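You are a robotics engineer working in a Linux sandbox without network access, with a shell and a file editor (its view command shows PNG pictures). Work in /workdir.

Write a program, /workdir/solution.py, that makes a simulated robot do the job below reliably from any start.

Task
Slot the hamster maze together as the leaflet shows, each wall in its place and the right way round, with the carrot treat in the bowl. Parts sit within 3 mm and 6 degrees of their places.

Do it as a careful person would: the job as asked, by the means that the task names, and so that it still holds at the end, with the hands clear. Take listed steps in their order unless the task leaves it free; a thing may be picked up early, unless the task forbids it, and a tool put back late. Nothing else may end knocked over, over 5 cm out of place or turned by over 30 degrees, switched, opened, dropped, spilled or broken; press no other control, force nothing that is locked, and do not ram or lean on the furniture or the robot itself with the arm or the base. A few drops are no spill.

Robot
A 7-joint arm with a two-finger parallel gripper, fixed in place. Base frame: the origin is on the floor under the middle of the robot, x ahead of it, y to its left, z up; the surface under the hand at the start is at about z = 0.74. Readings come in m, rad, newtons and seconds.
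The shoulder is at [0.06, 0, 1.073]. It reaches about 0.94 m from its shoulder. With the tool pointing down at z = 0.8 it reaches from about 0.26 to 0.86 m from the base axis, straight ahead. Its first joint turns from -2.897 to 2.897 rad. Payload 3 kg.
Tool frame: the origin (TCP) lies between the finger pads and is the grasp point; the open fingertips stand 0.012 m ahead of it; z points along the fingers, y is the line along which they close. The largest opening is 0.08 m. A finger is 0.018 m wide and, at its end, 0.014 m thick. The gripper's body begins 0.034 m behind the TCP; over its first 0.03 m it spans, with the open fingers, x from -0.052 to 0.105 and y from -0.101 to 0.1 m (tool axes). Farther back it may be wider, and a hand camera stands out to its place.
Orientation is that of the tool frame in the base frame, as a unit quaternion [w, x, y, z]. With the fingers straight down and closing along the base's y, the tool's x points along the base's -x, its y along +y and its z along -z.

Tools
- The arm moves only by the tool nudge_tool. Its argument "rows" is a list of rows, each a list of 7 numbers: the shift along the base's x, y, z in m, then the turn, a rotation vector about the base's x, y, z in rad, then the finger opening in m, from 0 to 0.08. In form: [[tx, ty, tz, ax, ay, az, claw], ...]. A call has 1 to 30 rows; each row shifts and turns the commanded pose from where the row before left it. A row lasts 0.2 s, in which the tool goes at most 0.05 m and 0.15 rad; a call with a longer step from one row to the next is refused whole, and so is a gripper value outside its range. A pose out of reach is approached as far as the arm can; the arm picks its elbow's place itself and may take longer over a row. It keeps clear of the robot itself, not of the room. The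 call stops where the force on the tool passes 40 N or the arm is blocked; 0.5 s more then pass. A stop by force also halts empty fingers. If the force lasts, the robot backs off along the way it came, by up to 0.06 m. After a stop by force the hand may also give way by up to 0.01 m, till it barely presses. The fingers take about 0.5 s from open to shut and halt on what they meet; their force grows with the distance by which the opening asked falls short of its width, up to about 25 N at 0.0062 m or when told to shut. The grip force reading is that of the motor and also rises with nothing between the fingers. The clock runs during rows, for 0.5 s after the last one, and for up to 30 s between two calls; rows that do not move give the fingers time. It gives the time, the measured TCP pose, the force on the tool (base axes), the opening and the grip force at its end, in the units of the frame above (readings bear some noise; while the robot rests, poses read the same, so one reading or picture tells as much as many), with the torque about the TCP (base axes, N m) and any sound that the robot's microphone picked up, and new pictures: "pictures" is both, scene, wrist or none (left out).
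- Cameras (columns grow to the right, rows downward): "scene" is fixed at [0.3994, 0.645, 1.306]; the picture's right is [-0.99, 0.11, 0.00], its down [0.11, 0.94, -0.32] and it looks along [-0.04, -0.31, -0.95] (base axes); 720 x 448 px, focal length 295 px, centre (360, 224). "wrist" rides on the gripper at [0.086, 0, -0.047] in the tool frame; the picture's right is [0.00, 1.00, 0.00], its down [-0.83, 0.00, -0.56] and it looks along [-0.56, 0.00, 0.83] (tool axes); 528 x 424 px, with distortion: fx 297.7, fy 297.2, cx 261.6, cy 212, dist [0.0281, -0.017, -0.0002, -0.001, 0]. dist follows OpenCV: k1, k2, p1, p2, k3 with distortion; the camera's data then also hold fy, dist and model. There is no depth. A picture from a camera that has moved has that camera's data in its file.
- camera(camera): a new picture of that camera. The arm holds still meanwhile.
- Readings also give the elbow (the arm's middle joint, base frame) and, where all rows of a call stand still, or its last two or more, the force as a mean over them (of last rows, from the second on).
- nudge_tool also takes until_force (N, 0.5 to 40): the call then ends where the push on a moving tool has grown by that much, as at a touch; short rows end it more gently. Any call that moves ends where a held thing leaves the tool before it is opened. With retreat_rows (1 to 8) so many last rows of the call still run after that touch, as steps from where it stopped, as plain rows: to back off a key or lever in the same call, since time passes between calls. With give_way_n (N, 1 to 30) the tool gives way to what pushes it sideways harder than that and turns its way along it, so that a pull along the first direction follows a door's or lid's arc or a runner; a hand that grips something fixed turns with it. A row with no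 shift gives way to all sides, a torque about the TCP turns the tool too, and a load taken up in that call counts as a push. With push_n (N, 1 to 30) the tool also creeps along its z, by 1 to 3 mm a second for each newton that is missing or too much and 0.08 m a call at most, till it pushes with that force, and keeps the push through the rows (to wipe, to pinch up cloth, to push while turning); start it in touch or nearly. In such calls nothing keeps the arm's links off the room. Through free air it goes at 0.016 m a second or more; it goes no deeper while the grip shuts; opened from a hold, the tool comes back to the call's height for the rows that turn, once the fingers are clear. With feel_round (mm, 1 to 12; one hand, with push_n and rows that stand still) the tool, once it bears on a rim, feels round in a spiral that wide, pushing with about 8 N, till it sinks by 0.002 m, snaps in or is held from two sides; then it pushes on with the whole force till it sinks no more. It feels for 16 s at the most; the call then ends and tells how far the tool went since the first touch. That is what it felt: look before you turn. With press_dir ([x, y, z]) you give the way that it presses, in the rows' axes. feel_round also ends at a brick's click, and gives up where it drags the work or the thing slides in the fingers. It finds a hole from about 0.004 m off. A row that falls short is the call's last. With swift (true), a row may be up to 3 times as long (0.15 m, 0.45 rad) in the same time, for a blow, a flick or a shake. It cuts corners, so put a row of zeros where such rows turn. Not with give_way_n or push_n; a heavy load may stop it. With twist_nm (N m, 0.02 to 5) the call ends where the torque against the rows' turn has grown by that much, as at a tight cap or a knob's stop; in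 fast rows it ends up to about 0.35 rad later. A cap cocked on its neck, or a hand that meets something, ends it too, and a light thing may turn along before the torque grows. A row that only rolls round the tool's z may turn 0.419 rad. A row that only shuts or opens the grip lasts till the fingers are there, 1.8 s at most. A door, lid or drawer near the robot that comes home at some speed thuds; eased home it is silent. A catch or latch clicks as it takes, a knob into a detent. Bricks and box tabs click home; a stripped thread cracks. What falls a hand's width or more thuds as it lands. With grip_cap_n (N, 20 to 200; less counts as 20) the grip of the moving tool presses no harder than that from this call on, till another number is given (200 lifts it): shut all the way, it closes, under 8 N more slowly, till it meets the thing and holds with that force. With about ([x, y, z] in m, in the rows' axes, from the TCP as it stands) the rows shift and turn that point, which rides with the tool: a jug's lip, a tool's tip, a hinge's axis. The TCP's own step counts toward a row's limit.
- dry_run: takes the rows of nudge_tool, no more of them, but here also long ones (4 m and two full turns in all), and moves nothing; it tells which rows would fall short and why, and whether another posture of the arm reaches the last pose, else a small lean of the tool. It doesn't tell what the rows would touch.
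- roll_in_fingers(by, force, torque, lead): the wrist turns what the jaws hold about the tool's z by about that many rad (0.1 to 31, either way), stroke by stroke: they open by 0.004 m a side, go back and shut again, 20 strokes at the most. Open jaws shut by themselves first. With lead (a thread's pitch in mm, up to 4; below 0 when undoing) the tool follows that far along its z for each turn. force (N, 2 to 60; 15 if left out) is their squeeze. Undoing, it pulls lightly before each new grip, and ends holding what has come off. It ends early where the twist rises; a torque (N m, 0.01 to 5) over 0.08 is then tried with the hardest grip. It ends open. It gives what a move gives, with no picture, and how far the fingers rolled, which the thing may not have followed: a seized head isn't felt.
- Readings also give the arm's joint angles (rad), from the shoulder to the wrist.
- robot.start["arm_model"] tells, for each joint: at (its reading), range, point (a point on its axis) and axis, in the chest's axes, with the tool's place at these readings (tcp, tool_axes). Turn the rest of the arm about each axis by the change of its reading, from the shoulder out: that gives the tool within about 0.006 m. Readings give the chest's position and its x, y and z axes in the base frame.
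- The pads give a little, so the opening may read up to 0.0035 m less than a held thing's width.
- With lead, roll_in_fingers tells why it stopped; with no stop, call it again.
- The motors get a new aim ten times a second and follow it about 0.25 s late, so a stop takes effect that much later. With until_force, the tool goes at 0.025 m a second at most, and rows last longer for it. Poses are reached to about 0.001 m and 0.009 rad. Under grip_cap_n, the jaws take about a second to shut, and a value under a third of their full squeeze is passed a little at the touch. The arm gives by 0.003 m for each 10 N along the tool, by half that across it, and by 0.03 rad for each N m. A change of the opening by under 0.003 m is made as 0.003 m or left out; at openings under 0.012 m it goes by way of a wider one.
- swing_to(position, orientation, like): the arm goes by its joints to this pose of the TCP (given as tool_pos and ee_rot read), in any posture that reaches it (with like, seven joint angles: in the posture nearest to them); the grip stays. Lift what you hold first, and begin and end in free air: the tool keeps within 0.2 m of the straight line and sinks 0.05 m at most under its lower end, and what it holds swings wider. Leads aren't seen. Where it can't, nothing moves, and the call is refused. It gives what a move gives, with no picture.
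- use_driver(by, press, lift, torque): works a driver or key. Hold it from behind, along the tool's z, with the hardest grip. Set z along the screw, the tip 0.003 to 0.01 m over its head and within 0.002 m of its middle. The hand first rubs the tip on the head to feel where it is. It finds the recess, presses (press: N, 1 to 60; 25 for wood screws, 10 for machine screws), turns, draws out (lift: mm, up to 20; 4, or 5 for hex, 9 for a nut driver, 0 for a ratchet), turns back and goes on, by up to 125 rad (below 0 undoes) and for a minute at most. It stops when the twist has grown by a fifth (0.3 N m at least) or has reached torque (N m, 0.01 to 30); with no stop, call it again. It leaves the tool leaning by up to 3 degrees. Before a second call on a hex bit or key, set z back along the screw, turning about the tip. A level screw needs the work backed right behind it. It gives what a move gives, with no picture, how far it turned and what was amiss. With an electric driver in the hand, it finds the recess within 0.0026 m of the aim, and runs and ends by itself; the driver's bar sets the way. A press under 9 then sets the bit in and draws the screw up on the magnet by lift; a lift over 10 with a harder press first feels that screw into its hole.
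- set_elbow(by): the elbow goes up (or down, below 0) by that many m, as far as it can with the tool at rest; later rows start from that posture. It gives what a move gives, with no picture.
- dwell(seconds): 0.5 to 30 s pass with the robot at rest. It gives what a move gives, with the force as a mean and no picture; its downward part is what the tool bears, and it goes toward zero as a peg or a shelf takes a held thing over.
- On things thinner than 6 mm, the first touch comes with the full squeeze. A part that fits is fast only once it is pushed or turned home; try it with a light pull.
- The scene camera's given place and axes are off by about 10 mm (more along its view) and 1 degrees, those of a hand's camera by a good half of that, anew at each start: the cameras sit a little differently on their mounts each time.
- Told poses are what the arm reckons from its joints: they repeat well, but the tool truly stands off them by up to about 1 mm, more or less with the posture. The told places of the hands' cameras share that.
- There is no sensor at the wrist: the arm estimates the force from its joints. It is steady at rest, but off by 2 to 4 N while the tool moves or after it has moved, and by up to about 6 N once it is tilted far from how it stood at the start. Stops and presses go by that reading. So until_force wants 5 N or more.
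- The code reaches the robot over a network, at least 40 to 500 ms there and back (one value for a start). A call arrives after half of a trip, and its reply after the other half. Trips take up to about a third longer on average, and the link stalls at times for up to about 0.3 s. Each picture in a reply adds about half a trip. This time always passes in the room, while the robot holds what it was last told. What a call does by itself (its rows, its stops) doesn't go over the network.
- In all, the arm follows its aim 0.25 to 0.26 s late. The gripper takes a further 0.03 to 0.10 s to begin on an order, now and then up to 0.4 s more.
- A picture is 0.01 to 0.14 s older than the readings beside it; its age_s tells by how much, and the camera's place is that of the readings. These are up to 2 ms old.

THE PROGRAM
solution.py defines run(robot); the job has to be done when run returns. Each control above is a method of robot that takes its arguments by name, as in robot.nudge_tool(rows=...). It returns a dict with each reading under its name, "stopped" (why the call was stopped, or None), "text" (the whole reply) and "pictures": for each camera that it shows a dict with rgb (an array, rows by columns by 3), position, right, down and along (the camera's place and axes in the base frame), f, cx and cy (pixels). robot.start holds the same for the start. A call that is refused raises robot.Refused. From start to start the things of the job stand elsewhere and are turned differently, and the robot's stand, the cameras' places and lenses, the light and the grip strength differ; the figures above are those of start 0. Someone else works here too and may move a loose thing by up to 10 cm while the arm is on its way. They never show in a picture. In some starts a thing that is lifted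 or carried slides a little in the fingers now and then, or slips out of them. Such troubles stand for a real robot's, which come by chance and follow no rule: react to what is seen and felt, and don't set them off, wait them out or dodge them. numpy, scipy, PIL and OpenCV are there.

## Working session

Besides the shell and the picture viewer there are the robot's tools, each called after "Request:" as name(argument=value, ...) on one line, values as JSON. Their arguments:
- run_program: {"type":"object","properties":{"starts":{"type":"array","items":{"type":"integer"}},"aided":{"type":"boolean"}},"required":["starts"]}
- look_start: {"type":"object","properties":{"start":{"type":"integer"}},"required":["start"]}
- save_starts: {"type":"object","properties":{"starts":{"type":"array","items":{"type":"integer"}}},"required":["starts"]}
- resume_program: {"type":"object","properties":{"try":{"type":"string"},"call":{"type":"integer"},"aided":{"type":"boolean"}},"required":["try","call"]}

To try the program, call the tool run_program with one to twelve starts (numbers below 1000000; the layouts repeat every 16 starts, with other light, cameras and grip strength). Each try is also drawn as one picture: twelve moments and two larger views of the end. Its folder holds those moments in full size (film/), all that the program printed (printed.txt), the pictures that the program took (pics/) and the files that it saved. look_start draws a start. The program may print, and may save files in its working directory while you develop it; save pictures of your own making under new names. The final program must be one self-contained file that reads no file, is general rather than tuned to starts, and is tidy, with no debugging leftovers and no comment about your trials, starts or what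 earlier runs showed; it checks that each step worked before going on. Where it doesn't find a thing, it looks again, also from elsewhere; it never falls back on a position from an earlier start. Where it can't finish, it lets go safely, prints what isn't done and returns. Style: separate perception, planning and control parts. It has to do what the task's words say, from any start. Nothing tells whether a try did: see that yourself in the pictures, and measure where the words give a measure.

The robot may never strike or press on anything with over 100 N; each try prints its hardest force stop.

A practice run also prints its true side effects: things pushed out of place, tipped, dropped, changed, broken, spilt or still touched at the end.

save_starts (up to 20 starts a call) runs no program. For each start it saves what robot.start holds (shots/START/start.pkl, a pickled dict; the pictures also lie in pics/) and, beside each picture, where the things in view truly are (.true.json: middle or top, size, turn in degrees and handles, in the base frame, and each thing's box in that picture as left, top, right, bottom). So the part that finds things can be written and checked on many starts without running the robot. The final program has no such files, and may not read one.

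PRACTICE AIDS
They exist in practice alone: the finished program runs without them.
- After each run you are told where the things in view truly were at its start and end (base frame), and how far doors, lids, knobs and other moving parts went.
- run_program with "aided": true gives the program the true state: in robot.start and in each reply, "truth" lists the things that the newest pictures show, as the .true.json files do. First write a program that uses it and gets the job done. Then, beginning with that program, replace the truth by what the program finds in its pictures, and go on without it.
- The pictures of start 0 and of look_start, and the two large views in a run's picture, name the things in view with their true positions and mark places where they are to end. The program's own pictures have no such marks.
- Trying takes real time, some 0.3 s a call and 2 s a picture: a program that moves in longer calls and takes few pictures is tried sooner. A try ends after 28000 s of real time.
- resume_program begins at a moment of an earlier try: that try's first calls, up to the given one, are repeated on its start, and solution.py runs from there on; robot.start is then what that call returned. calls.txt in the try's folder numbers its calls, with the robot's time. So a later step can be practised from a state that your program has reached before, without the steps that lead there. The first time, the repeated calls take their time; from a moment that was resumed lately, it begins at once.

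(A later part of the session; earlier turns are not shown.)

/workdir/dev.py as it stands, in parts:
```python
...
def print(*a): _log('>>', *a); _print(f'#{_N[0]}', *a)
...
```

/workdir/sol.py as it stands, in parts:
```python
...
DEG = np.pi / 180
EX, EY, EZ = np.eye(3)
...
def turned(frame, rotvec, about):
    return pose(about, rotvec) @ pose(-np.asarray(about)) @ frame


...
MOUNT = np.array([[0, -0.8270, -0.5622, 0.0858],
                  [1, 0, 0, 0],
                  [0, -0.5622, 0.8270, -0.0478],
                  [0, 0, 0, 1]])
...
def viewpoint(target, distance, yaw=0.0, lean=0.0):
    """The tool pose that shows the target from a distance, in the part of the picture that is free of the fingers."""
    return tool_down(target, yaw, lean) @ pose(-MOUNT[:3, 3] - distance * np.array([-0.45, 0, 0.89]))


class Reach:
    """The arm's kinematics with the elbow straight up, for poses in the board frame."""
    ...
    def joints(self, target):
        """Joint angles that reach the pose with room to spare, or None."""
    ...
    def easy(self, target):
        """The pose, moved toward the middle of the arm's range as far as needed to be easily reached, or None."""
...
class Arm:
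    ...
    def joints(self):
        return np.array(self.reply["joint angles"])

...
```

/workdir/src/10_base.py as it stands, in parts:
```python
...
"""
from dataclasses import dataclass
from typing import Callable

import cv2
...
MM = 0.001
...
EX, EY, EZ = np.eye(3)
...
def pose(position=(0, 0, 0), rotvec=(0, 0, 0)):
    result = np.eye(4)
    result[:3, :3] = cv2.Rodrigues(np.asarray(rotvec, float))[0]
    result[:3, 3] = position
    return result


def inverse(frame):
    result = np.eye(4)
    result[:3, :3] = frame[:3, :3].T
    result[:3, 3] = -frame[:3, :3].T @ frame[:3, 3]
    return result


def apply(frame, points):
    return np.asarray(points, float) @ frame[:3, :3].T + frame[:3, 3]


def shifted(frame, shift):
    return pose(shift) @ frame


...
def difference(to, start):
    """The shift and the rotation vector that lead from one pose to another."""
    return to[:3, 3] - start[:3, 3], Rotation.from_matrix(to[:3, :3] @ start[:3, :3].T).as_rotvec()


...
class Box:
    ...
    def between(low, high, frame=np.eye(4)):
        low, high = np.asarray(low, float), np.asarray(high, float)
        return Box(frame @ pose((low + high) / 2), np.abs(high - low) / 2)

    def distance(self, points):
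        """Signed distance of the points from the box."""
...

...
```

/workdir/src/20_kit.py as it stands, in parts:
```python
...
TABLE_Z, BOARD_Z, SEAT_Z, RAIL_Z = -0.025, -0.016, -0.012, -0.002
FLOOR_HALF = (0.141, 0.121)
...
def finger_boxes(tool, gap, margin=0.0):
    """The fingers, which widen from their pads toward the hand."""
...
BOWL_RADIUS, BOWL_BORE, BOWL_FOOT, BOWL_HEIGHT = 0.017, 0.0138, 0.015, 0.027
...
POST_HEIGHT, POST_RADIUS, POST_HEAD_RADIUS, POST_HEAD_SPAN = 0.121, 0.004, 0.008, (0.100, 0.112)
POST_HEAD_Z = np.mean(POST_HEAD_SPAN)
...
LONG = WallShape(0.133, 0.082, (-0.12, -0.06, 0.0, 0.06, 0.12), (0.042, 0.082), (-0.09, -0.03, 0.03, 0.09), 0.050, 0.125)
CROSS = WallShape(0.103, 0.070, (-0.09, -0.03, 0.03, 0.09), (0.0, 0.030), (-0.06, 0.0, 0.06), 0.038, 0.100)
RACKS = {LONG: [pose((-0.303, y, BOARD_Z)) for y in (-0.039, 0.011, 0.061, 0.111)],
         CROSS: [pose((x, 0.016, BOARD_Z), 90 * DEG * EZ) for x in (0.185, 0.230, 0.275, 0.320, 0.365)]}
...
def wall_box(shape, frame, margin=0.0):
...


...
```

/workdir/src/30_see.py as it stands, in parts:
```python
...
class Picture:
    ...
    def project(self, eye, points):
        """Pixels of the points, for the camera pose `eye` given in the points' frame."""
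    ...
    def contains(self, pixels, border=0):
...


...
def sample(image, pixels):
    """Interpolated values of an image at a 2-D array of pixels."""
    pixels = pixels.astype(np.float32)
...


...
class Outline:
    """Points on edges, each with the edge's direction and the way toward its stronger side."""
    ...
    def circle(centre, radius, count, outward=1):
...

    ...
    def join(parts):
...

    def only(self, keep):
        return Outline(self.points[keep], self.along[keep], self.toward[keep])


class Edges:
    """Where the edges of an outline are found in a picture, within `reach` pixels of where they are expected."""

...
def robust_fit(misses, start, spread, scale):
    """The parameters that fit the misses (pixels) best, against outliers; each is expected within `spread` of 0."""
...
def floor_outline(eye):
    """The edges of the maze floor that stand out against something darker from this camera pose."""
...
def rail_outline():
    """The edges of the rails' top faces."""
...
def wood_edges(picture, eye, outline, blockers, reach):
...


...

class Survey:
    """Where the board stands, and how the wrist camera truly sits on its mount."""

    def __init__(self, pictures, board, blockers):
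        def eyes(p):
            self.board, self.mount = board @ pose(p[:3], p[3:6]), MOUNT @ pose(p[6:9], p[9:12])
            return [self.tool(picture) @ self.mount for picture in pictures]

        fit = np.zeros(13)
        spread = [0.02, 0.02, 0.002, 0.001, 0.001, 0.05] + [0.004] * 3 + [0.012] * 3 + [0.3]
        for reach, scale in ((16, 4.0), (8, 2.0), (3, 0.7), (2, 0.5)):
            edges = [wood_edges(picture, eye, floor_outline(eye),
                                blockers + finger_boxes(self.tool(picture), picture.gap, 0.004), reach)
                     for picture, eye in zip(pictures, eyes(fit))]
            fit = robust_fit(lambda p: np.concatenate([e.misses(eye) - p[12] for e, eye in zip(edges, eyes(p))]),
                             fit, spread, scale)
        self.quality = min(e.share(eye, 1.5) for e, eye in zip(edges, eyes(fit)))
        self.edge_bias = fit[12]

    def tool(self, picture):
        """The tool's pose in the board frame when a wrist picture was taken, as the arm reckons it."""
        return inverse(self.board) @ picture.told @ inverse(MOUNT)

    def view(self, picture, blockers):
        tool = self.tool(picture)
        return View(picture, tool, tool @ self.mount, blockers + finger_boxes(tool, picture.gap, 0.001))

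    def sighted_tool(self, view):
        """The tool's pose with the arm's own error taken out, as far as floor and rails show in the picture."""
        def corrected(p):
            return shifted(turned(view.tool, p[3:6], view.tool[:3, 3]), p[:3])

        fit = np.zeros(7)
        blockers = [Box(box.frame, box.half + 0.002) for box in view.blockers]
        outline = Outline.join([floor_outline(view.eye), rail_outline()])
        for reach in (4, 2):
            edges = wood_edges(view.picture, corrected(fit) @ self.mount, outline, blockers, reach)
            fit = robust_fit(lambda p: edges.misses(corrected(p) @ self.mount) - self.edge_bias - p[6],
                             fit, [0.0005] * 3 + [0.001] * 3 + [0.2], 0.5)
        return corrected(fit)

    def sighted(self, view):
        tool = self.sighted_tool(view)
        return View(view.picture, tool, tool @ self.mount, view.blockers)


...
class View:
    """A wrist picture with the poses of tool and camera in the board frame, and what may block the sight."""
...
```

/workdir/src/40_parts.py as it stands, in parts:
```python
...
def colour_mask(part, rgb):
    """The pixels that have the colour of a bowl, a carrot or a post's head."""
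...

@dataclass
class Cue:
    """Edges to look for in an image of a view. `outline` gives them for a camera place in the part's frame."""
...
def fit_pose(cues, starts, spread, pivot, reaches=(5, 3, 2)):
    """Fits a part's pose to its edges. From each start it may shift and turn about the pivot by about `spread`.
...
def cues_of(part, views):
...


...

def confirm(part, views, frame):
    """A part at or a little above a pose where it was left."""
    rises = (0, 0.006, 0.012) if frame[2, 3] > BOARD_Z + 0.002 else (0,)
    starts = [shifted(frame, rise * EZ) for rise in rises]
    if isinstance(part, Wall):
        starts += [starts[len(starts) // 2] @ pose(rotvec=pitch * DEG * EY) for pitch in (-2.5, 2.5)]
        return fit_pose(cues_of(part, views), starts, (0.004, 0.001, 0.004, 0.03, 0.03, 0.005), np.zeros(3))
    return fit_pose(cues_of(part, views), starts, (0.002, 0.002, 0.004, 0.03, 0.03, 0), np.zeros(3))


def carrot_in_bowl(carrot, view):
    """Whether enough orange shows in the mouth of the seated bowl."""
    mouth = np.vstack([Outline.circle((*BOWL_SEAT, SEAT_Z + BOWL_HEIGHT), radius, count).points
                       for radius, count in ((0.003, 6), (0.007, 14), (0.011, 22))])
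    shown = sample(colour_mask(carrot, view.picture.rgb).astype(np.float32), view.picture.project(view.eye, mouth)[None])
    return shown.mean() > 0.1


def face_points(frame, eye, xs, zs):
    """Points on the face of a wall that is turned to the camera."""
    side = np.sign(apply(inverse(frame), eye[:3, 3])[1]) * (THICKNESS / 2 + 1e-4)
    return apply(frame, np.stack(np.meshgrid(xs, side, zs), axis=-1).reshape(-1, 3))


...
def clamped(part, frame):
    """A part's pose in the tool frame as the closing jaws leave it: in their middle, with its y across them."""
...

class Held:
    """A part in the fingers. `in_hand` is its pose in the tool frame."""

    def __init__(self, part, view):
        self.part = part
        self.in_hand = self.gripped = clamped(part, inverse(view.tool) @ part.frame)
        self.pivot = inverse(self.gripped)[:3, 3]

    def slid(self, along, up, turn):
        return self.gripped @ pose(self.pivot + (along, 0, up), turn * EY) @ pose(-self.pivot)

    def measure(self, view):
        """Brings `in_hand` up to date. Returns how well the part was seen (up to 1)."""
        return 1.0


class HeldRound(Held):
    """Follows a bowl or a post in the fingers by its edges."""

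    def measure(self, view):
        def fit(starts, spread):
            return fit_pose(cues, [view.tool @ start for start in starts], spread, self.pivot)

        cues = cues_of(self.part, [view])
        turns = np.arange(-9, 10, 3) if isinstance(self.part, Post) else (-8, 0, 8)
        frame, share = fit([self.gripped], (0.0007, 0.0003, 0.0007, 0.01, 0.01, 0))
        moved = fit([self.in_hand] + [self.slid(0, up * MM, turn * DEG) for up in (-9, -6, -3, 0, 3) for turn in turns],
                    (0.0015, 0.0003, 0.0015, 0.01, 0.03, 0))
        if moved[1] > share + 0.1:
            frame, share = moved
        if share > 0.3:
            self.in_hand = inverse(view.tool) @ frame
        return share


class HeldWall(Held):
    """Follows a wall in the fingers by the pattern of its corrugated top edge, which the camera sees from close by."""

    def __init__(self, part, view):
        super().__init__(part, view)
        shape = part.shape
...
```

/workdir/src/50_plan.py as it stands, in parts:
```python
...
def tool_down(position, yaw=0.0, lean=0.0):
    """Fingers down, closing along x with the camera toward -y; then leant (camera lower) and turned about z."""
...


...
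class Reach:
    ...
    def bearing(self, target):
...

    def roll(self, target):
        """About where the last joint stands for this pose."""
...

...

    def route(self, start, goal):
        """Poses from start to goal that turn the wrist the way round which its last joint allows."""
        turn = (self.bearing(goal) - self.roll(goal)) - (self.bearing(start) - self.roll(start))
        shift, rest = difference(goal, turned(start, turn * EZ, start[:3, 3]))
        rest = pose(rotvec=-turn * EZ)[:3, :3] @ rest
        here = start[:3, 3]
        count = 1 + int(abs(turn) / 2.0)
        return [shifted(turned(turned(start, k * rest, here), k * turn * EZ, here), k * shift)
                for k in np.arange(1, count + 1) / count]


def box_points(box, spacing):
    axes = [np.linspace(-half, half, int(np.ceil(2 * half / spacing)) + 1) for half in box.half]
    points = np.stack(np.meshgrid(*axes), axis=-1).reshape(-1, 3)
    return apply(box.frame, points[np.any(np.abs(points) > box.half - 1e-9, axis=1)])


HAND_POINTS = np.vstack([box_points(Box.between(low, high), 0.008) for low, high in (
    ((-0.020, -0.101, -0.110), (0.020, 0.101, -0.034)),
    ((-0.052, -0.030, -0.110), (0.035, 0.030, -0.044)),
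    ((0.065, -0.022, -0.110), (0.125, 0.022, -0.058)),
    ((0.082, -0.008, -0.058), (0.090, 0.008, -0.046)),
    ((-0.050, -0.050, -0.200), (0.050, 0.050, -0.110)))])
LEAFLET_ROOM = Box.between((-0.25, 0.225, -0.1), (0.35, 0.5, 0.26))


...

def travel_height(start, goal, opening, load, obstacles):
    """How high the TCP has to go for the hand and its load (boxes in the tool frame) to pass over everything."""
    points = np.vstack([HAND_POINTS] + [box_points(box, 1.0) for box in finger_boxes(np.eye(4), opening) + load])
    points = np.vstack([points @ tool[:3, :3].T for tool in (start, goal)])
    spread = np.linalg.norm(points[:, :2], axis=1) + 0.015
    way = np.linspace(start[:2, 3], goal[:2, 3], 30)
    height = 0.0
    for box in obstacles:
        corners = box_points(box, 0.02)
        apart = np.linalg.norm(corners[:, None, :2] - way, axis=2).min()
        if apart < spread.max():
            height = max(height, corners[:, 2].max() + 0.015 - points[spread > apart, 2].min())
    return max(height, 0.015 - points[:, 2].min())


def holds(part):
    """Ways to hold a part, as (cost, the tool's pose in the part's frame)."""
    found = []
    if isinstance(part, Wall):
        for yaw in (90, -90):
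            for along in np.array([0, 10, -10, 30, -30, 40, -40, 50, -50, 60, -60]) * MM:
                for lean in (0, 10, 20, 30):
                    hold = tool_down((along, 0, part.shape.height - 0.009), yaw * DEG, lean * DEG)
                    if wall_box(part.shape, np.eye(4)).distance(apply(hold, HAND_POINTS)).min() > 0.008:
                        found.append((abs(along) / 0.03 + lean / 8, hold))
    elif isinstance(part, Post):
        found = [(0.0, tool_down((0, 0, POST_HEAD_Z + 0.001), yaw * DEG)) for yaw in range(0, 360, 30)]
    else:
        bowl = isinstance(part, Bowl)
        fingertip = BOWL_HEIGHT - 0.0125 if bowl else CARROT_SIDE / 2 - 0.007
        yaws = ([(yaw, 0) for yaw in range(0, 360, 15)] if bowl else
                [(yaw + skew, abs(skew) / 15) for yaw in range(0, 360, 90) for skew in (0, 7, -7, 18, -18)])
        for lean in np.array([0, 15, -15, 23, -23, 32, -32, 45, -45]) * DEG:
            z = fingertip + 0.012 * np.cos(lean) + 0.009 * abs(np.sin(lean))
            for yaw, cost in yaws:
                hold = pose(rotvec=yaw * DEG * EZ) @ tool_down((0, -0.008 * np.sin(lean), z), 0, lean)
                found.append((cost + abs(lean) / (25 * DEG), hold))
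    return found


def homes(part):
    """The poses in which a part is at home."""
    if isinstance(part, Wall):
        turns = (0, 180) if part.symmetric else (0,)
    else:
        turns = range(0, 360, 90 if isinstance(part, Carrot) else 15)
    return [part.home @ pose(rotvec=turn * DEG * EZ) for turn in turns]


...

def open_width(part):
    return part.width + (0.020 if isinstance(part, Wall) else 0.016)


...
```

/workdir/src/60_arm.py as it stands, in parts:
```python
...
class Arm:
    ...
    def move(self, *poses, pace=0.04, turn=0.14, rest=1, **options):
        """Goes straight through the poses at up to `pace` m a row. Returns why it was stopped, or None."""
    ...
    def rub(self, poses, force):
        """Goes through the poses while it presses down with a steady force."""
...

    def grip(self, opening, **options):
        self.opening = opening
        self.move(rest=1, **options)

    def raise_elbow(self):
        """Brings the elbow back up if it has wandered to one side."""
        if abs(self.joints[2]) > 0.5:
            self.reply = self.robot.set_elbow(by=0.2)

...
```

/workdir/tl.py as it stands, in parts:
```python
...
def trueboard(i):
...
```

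View /workdir/v/a.png

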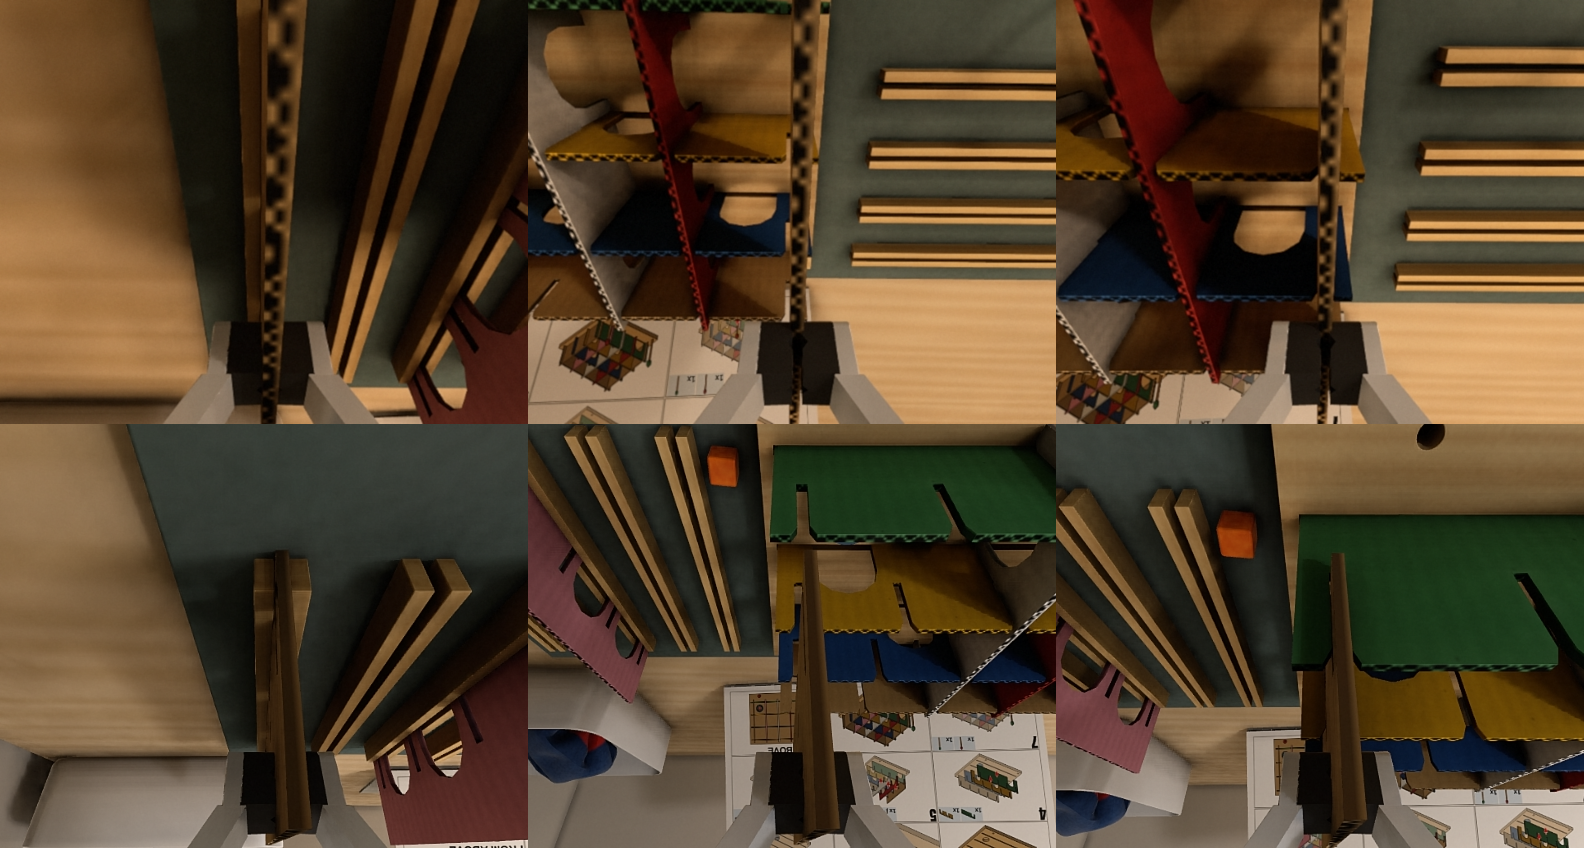

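```bash
cd /workdir
cp -r src old/src_v2
cat > t_ov.py <<'EOF'
from tl import *
def ov(x): 
    t=np.array((x,0.01,0)); return [turned(viewpoint(t,0.40,0,l*DEG),a*DEG*EY,t) for l,a in ((-22,-16),(-3,16))]
for i in (0,1,2,4,13,14):
    s=pickle.load(open(f'shots/{i}/start.pkl','rb')); R=Reach(s); R.board=trueboard(i)
    for x in (-.15,.13):
        for T in ov(x):
            E=R.easy(T); print(i,x,T[:3,3]*1000,(T@MOUNT)[:3,3]*1000,None if E is None else ((E-T)[:3,3]*1000,R.joints(E)))
EOF
python t_ov.py
```

```text
0 -0.15 [-238.49   38.11  308.61] [-259.57  -23.53  382.11] (array([0., 0., 0.]), array([ 1.08,  0.59,  0.  ,  1.17, -0.14,  1.83,  0.35]))
0 -0.15 [-63.81 -67.94 300.59] [ -49.41 -151.12  350.8 ] (array([0., 0., 0.]), array([ 0.65, -0.07,  0.  ,  2.16,  0.29,  1.16, -0.27]))
0 0.13 [ 41.51  38.11 308.61] [ 20.43 -23.53 382.11] (array([0., 0., 0.]), array([ 0.68,  0.47,  0.  ,  1.38, -0.3 ,  1.65, -0.02]))
0 0.13 [216.19 -67.94 300.59] [ 230.59 -151.12  350.8 ] (array([0., 0., 0.]), array([ 0.18,  0.24,  0.  ,  1.74,  0.2 ,  1.37, -0.67]))
1 -0.15 [-238.49   38.11  308.61] [-259.57  -23.53  382.11] (array([ 19.09, -87.95,   0.  ]), array([ 1.05,  0.63,  0.  ,  1.12, -0.15,  1.84,  0.31]))
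1 -0.15 [-63.81 -67.94 300.59] [ -49.41 -151.12  350.8 ] (array([0., 0., 0.]), array([ 0.67,  0.22,  0.  ,  1.79,  0.29,  1.23, -0.23]))
1 0.13 [ 41.51  38.11 308.61] [ 20.43 -23.53 382.11] (array([-10.49, -59.08,   0.  ]), array([ 0.71,  0.65,  0.  ,  1.1 , -0.29,  1.76, -0.03]))
1 0.13 [216.19 -67.94 300.59] [ 230.59 -151.12  350.8 ] (array([0., 0., 0.]), array([ 0.26,  0.54,  0.  ,  1.3 ,  0.21,  1.49, -0.57]))
2 -0.15 [-238.49   38.11  308.61] [-259.57  -23.53  382.11] (array([0., 0., 0.]), array([ 0.26,  0.3 ,  0.  ,  1.62, -0.15,  1.67,  0.34]))
2 -0.15 [-63.81 -67.94 300.59] [ -49.41 -151.12  350.8 ] (array([0., 0., 0.]), array([-0.24, -0.25,  0.  ,  2.35,  0.28,  1.18, -0.38]))
2 0.13 [ 41.51  38.11 308.61] [ 20.43 -23.53 382.11] (array([0., 0., 0.]), array([-0.19,  0.26,  0.  ,  1.7 , -0.33,  1.53, -0.06]))
2 0.13 [216.19 -67.94 300.59] [ 230.59 -151.12  350.8 ] (array([0., 0., 0.]), array([-0.72,  0.16,  0.  ,  1.85,  0.18,  1.36, -0.79]))
4 -0.15 [-238.49   38.11  308.61] [-259.57  -23.53  382.11] (array([0., 0., 0.]), array([ 0.87,  0.7 ,  0.  ,  1.  , -0.23,  1.85,  0.12]))
4 -0.15 [-63.81 -67.94 300.59] [ -49.41 -151.12  350.8 ] (array([0., 0., 0.]), array([ 0.41,  0.19,  0.  ,  1.83,  0.25,  1.29, -0.47]))
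4 0.13 [ 41.51  38.11 308.61] [ 20.43 -23.53 382.11] (array([-11.59, -27.67,   0.  ]), array([ 0.5 ,  0.69,  0.  ,  1.05, -0.36,  1.71, -0.22]))
4 0.13 [216.19 -67.94 300.59] [ 230.59 -151.12  350.8 ] (array([ -9.47, -11.63,   0.  ]), array([ 0.05,  0.7 ,  0.  ,  1.03,  0.17,  1.64, -0.75]))
13 -0.15 [-238.49   38.11  308.61] [-259.57  -23.53  382.11] (array([0., 0., 0.]), array([ 0.31,  0.53,  0.  ,  1.27, -0.13,  1.79,  0.37]))
13 -0.15 [-63.81 -67.94 300.59] [ -49.41 -151.12  350.8 ] (array([0., 0., 0.]), array([-0.12, -0.13,  0.  ,  2.23,  0.3 ,  1.15, -0.26]))
13 0.13 [ 41.51  38.11 308.61] [ 20.43 -23.53 382.11] (array([0., 0., 0.]), array([-0.1 ,  0.4 ,  0.  ,  1.48, -0.29,  1.62, -0.  ]))
13 0.13 [216.19 -67.94 300.59] [ 230.59 -151.12  350.8 ] (array([0., 0., 0.]), array([-0.61,  0.18,  0.  ,  1.82,  0.2 ,  1.35, -0.68]))
14 -0.15 [-238.49   38.11  308.61] [-259.57  -23.53  382.11] (array([0., 0., 0.]), array([ 0.94,  0.49,  0.  ,  1.33, -0.2 ,  1.74,  0.22]))
14 -0.15 [-63.81 -67.94 300.59] [ -49.41 -151.12  350.8 ] (array([0., 0., 0.]), array([ 0.47, -0.01,  0.  ,  2.07,  0.26,  1.23, -0.43]))
14 0.13 [ 41.51  38.11 308.61] [ 20.43 -23.53 382.11] (array([0., 0., 0.]), array([ 0.54,  0.54,  0.  ,  1.29, -0.35,  1.64, -0.16]))
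14 0.13 [216.19 -67.94 300.59] [ 230.59 -151.12  350.8 ] (array([0., 0., 0.]), array([ 0.06,  0.45,  0.  ,  1.43,  0.17,  1.49, -0.77]))
```

```bash
cd /workdir && python - <<'EOF'
import re
def sub(path, old, new, count=1):
    s=open(path).read(); assert old in s, (path, old[:60]); open(path,'w').write(s.replace(old,new,count))

# ---- perception
sub('src/30_see.py','''    def only(self, keep):
        return Outline(self.points[keep], self.along[keep], self.toward[keep])
''','''    def only(self, keep):
        return Outline(self.points[keep], self.along[keep], self.toward[keep])

    def moved(self, frame):
        return Outline(apply(frame, self.points), self.along @ frame[:3, :3].T, self.toward @ frame[:3, :3].T)
''')
s=open('src/30_see.py').read()
a=s.index('class Survey:'); b=s.index('@dataclass\nclass View')
s=s[:a]+'''class Survey:
    """Where the board stands, how the wrist camera truly sits on its mount, and where the loose floor has slid to."""

    def __init__(self, pictures, board, blockers):
        def eyes(p):
            self.board, self.mount = board @ pose(p[:3], p[3:6]), MOUNT @ pose(p[6:9], p[9:12])
            return [self.tool(picture) @ self.mount for picture in pictures]

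        fit = np.zeros(13)
        spread = [0.02, 0.02, 0.002, 0.001, 0.001, 0.05] + [0.004] * 3 + [0.012] * 3 + [0.3]
        for reach, scale in ((16, 4.0), (8, 2.0), (3, 0.7), (2, 0.5)):
            edges = [wood_edges(picture, eye, floor_outline(eye),
                                blockers + finger_boxes(self.tool(picture), picture.gap, 0.004), reach)
                     for picture, eye in zip(pictures, eyes(fit))]
            fit = robust_fit(lambda p: np.concatenate([e.misses(eye) - p[12] for e, eye in zip(edges, eyes(p))]),
                             fit, spread, scale)
        self.quality = min(e.share(eye, 1.5) for e, eye in zip(edges, eyes(fit)))
        self.edge_bias, self.floor = fit[12], np.eye(4)

    def tool(self, picture):
        """The tool's pose in the board frame when a wrist picture was taken, as the arm reckons it."""
        return inverse(self.board) @ picture.told @ inverse(MOUNT)

    def view(self, picture, blockers):
        tool = self.tool(picture)
        return View(picture, tool, tool @ self.mount, blockers + finger_boxes(tool, picture.gap, 0.001))

    def sighted(self, view, floor=True, rails=True):
        """The view with the arm's own error taken out, as far as the floor or the rails show in the picture."""
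        def corrected(p):
            return shifted(turned(view.tool, p[3:6], view.tool[:3, 3]), p[:3])

        fit = np.zeros(7)
        blockers = [Box(box.frame, box.half + 0.002) for box in view.blockers]
        outline = Outline.join([floor_outline(view.eye).moved(self.floor)] * floor + [rail_outline()] * rails)
        for reach in (4, 2):
            edges = wood_edges(view.picture, corrected(fit) @ self.mount, outline, blockers, reach)
            fit = robust_fit(lambda p: edges.misses(corrected(p) @ self.mount) - self.edge_bias - p[6],
                             fit, [0.0005] * 3 + [0.001] * 3 + [0.2], 0.5)
        return View(view.picture, corrected(fit), corrected(fit) @ self.mount, view.blockers)

    def follow_floor(self, views):
        """Notes where the floor lies now, if it has slid. Returns the move."""
        def frame_of(p):
            return self.floor @ pose((p[0], p[1], 0), p[2] * EZ)

        def misses(p):
            return np.concatenate([e.misses(inverse(frame_of(p)) @ view.eye) - self.edge_bias for e, view in zip(edges, views)])

        results = []
        for reaches in ((2,), (5, 2), (14, 6, 2)):
            fit = np.zeros(3)
            for reach in reaches:
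                edges = [view.edges(view.picture.rgb[..., :2].mean(axis=2), frame_of(fit), floor_outline(view.eye), reach, 5.0)
                         for view in views]
                fit = robust_fit(misses, fit, (0.01, 0.01, 0.03), max(0.25 * reach, 0.5))
            results.append((np.sum(np.abs(misses(fit)) < 0.7) * (1.1 if len(reaches) == 1 else 1), fit))
        fit = max(results, key=lambda result: result[0])[1]
        if np.abs(fit * (1, 1, FLOOR_HALF[0])).max() < 0.0012:
            return np.eye(4)
        before, self.floor = self.floor, frame_of(fit)
        return self.floor @ inverse(before)


'''+s[b:]
open('src/30_see.py','w').write(s)

s=open('src/40_parts.py').read()
a=s.index('def confirm('); b=s.index('def face_points')
s=s[:a]+'''def confirm(part, views, frame):
    """A part at a pose where it was left. A bowl or a post may also have stuck a little above it."""
    if isinstance(part, Wall):
        return fit_pose(cues_of(part, views), [frame], (0.001, 0.0005, 0.0003, 0.02, 0.002, 0.002), np.zeros(3), (2, 2))
    starts = [shifted(frame, rise * EZ) for rise in (0, 0.006, 0.012)]
    return fit_pose(cues_of(part, views), starts, (0.002, 0.002, 0.004, 0.03, 0.03, 0), np.zeros(3))


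def carrot_in_bowl(carrot, view, bowl):
    """Whether enough orange shows in the mouth of the bowl."""
    mouth = np.vstack([Outline.circle(BOWL_HEIGHT * EZ, radius, count).points
                       for radius, count in ((0.003, 6), (0.007, 14), (0.011, 22))])
    pixels = view.picture.project(view.eye, apply(bowl, mouth))
    return sample(colour_mask(carrot, view.picture.rgb).astype(np.float32), pixels[None]).mean() > 0.1


'''+s[b:]
a=s.index('class Held:')
s=s[:a]+'''class Held:
    """A part in the fingers. `in_hand` is its pose in the tool frame, and `exact` whether that can be relied on."""

    def __init__(self, part, tool, exact=True):
        self.part, self.exact = part, exact
        self.in_hand = self.gripped = clamped(part, inverse(tool) @ part.frame)
        self.pivot = inverse(self.gripped)[:3, 3]

    def slid(self, along, up, turn):
        return self.gripped @ pose(self.pivot + (along, 0, up), turn * EY) @ pose(-self.pivot)

    def measure(self, view):
        """Brings `in_hand` up to date. Returns False if the part has moved too far to be followed."""
        return True


class HeldRound(Held):
    """Follows a bowl or a post in the fingers by its edges."""

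    def measure(self, view):
        def fit(starts, spread):
            return fit_pose(cues, [view.tool @ start for start in starts], spread, self.pivot)

        cues = cues_of(self.part, [view])
        turns = np.arange(-9, 10, 3) if isinstance(self.part, Post) else (-8, 0, 8)
        frame, share = fit([self.gripped], (0.0007, 0.0003, 0.0007, 0.01, 0.01, 0))
        if share < 0.75:
            moved = fit([self.in_hand] + [self.slid(0, up * MM, turn * DEG) for up in range(-15, 4, 3) for turn in turns],
                        (0.0015, 0.0003, 0.0015, 0.01, 0.03, 0))
            if moved[1] > share + 0.1:
                frame, share = moved
        if share > 0.3:
            self.in_hand = inverse(view.tool) @ frame
        self.share = share
        return True


class HeldWall(Held):
    """Follows a wall in the fingers by the pattern of its corrugated top edge, which the camera sees from close by."""

    def __init__(self, part, view):
        super().__init__(part, view.tool)
        shape = part.shape
        self.camera = inverse(view.tool) @ view.eye
        xs = np.arange(-shape.half + 0.003, shape.half - 0.003, 0.0004)
        self.strip = np.stack(np.meshgrid(xs, np.array([-1.1, 0, 1.1]) * MM, shape.height), axis=-1)[:, :, 0]
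        pixels = view.picture.project(self.camera, apply(self.gripped, self.strip))
        keep = view.picture.contains(pixels[1], 6) & (np.abs(xs - self.pivot[0]) > 0.014)
        if shape is LONG:
            keep &= np.min(np.abs(xs[:, None] - shape.slots), axis=1) > 0.006
        self.strip = self.strip[:, keep]
        self.slide = np.zeros(3)
        self.pattern = self.read(view.picture, self.slide[None])[0][0]

    def read(self, picture, slides):
        """The top edge's pattern for each slide (along, up, turn), and where it lies in the picture."""
        x, y, z = np.moveaxis(self.strip - self.pivot, -1, 0)
        along, up, turn = slides.T[..., None, None]
        cos, sin = np.cos(turn), np.sin(turn)
        points = np.stack(np.broadcast_arrays(along + cos * x + sin * z, y, up - sin * x + cos * z), axis=-1)
        pixels = picture.project(self.camera, apply(self.gripped, points + self.pivot))
        grey = np.log(cv2.GaussianBlur(picture.rgb.sum(axis=2), (0, 0), 1.0) + 20)
        values = sample(grey, pixels.reshape(len(slides), -1, 2)).reshape(pixels.shape[:-1])
        return values - ndimage.gaussian_filter1d(values, 12, axis=2), picture.contains(pixels)

    def likeness(self, picture, slides):
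        values, inside = self.read(picture, slides)
        a, b = values * inside, self.pattern * inside
        match = np.sum(a * b, axis=(1, 2)) / np.sqrt(np.sum(a * a, axis=(1, 2)) * np.sum(b * b, axis=(1, 2)) + 1e-9)
        return match * np.minimum(inside.mean(axis=(1, 2)) + 0.25, 1)

    def sharpen(self, picture, slide):
        steps = np.stack(np.meshgrid(*[np.arange(-2, 3)] * 3), axis=-1).reshape(-1, 3) * (0.3 * MM, 0.3 * MM, 0.3 * DEG)
        for scale in (1, 1, 1, 0.5, 0.5, 0.25):
            likeness = self.likeness(picture, slide + scale * steps)
            slide = slide + scale * steps[np.argmax(likeness)]
        return slide, likeness.max()

    def measure(self, view):
        turns = np.outer((0, -2, 2, -4, 4), (0, 0, DEG))
        slide, likeness = self.sharpen(view.picture, self.slide)
        if likeness < 0.9:
            slide, likeness = max((self.sharpen(view.picture, turn) for turn in turns), key=lambda result: result[1])
        self.share = likeness
        if likeness < 0.75 or np.abs(slide[:2]).max() > 0.002:
            return False
        self.slide, self.in_hand = slide, self.slid(*slide)
        return True


def follow(part, view):
    """Begins to follow a part that has just been gripped, as far as the camera can see it."""
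    held = Held(part, view.tool)
    if isinstance(part, Wall):
        return HeldWall(part, view) if shows_top_edge(inverse(held.in_hand)) else held
    return held if isinstance(part, Carrot) else HeldRound(part, view.tool)


def shows_top_edge(hold):
    """Whether the camera has a good view of the top edge of a wall that is held like this."""
    return abs(hold[2, 0]) < 5 * DEG and hold[0, 3] * hold[0, 0] < 0.062
'''
open('src/40_parts.py','w').write(s)

# ---- planning
s=open('src/50_plan.py').read()
a=s.index('    def route('); b=s.index('def box_points')
s=s[:a]+'''    def route(self, start, goal, step=np.inf):
        """Poses from start to goal, at most about `step` apart, that turn the wrist the way which its last joint allows."""
        turn = (self.bearing(goal) - self.roll(goal)) - (self.bearing(start) - self.roll(start))
        shift, rest = difference(goal, turned(start, turn * EZ, start[:3, 3]))
        rest = pose(rotvec=-turn * EZ)[:3, :3] @ rest
        here = start[:3, 3]
        count = 1 + int(max(abs(turn) / 2.0, (np.linalg.norm(shift) + 0.13 * abs(turn)) / step))
        return [shifted(turned(turned(start, k * rest, here), k * turn * EZ, here), k * shift)
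                for k in np.arange(1, count + 1) / count]


'''+s[b:]
a=s.index('def travel_height('); b=s.index('def holds(')
s=s[:a]+'''def travel_height(way, opening, load, obstacles):
    """How high the TCP has to be along a way for the hand and its load (boxes in the tool frame) to pass over everything."""
    cell, corner = 0.004, np.array([-0.9, -0.9])
    skyline = np.full((450, 450), TABLE_Z, np.float32)
    for corners in sorted((box_points(box, np.inf) for box in obstacles), key=lambda corners: corners[:, 2].max()):
        cv2.fillConvexPoly(skyline, cv2.convexHull(np.int32((corners[:, :2] - corner) / cell)), float(corners[:, 2].max()))
    skyline = ndimage.maximum_filter(skyline, 9)
    points = np.vstack([HAND_POINTS] + [box_points(box, 0.015) for box in finger_boxes(np.eye(4), opening)]
                       + [box_points(box, 0.015) + SLIDE * EZ for box in load])
    height = 0.0
    for tool in way:
        x, y, z = apply(tool, points).T
        rows, columns = np.clip(np.int32(([y, x] - corner[:, None]) / cell), 0, len(skyline) - 1)
        height = max(height, np.max(skyline[rows, columns] - z) + tool[2, 3] + 0.015)
    return height


'''+s[b:]
s=s.replace('''int(np.ceil(2 * half / spacing)) + 1)''','''max(int(np.ceil(2 * half / spacing)), 1) + 1)''')
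s=s.replace('''LEAFLET_ROOM = Box.between((-0.25, 0.225, -0.1), (0.35, 0.5, 0.26))''','''LEAFLET_ROOM = Box.between((-0.25, 0.225, -0.1), (0.35, 0.5, 0.26))
SLIDE = 0.018''')
old=s[s.index('        for yaw in (90, -90):'):s.index('    elif isinstance(part, Post):')]
s=s.replace(old,'''        for yaw, along, lean, depth in product((90, -90), (0, 10, -10, 30, -30, 40, -40, 50, -50, 60, -60),
                                               (0, 10, 20, 30), (20, 9)):
            hold = tool_down((along * MM, 0, part.shape.height - depth * MM), yaw * DEG, lean * DEG)
            if wall_box(part.shape, np.eye(4)).distance(apply(hold, HAND_POINTS)).min() > 0.008:
                found.append((abs(along) / 30 + lean / 8 + (20 - depth) / 8, hold))
''')
s=s.replace("tool_down((0, 0, POST_HEAD_Z + 0.001), yaw * DEG)","tool_down((0, 0, POST_HEAD_SPAN[0] + 0.002), yaw * DEG)")
a=s.index('def homes('); b=s.index('def open_width')
s=s[:a]+'''def homes(part, floor):
    """The poses in which a part is at home."""
    if isinstance(part, Wall):
        turns = (0, 180) if part.symmetric else (0,)
    else:
        turns = range(0, 360, 90 if isinstance(part, Carrot) else 15)
    return [floor @ part.home @ pose(rotvec=turn * DEG * EZ) for turn in turns]


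def at_home(part, floor):
    shift, turn = min((difference(home, part.frame) for home in homes(part, floor)), key=lambda step: np.linalg.norm(step[1]))
    return (np.abs(shift[:2]).max() < 0.004 and abs(shift[2]) < 0.0025 and np.linalg.norm(turn) < 10 * DEG
            and not (isinstance(part, Wall) and abs(part.frame[2, 0]) > 1.0 * DEG))


def slot_of(wall):
    """The rack slot that a wall stands in, turned the wall's way, or None."""
    for slot, turn in product(RACKS[LONG] + RACKS[CROSS], (0, np.pi)):
        slot = slot @ pose(rotvec=turn * EZ)
        (along, across, up), (roll, pitch, yaw) = difference(inverse(slot) @ wall.frame, np.eye(4))
        if abs(along) < 0.06 and max(abs(across), abs(up)) < 0.003 and abs(roll) < 8 * DEG and max(abs(pitch), abs(yaw)) < DEG:
            return slot
    return None


def free_slots(wall, obstacles):
    """The poses in which a wall can be stood in its rack."""
    slots = [slot @ pose(rotvec=turn * EZ) for slot in RACKS[wall.shape] for turn in (0, np.pi)]
    return [slot for slot in slots
            if all(box.distance(box_points(wall_box(wall.shape, slot), 0.01)).min() > 0.008 for box in obstacles)]


'''+s[b:]
open('src/50_plan.py','w').write(s)
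sub('src/10_base.py','from dataclasses import dataclass\n','from dataclasses import dataclass\nfrom itertools import product\n')
sub('src/60_arm.py','''    def grip(self''','''    def press(self, force):
        self.rub([self.aim] * 8, force)

    def grip(self''')
sub('src/60_arm.py','abs(self.joints[2]) > 0.5','abs(self.joints[2]) > 0.7')
EOF
grep -n "rest" src/20_kit.py
```

```text
66:    seen, or None while it is lost, and `rest` the place in a rack or stand that it came from. `middle` is a point
74:        self.frame = self.rest = None
```

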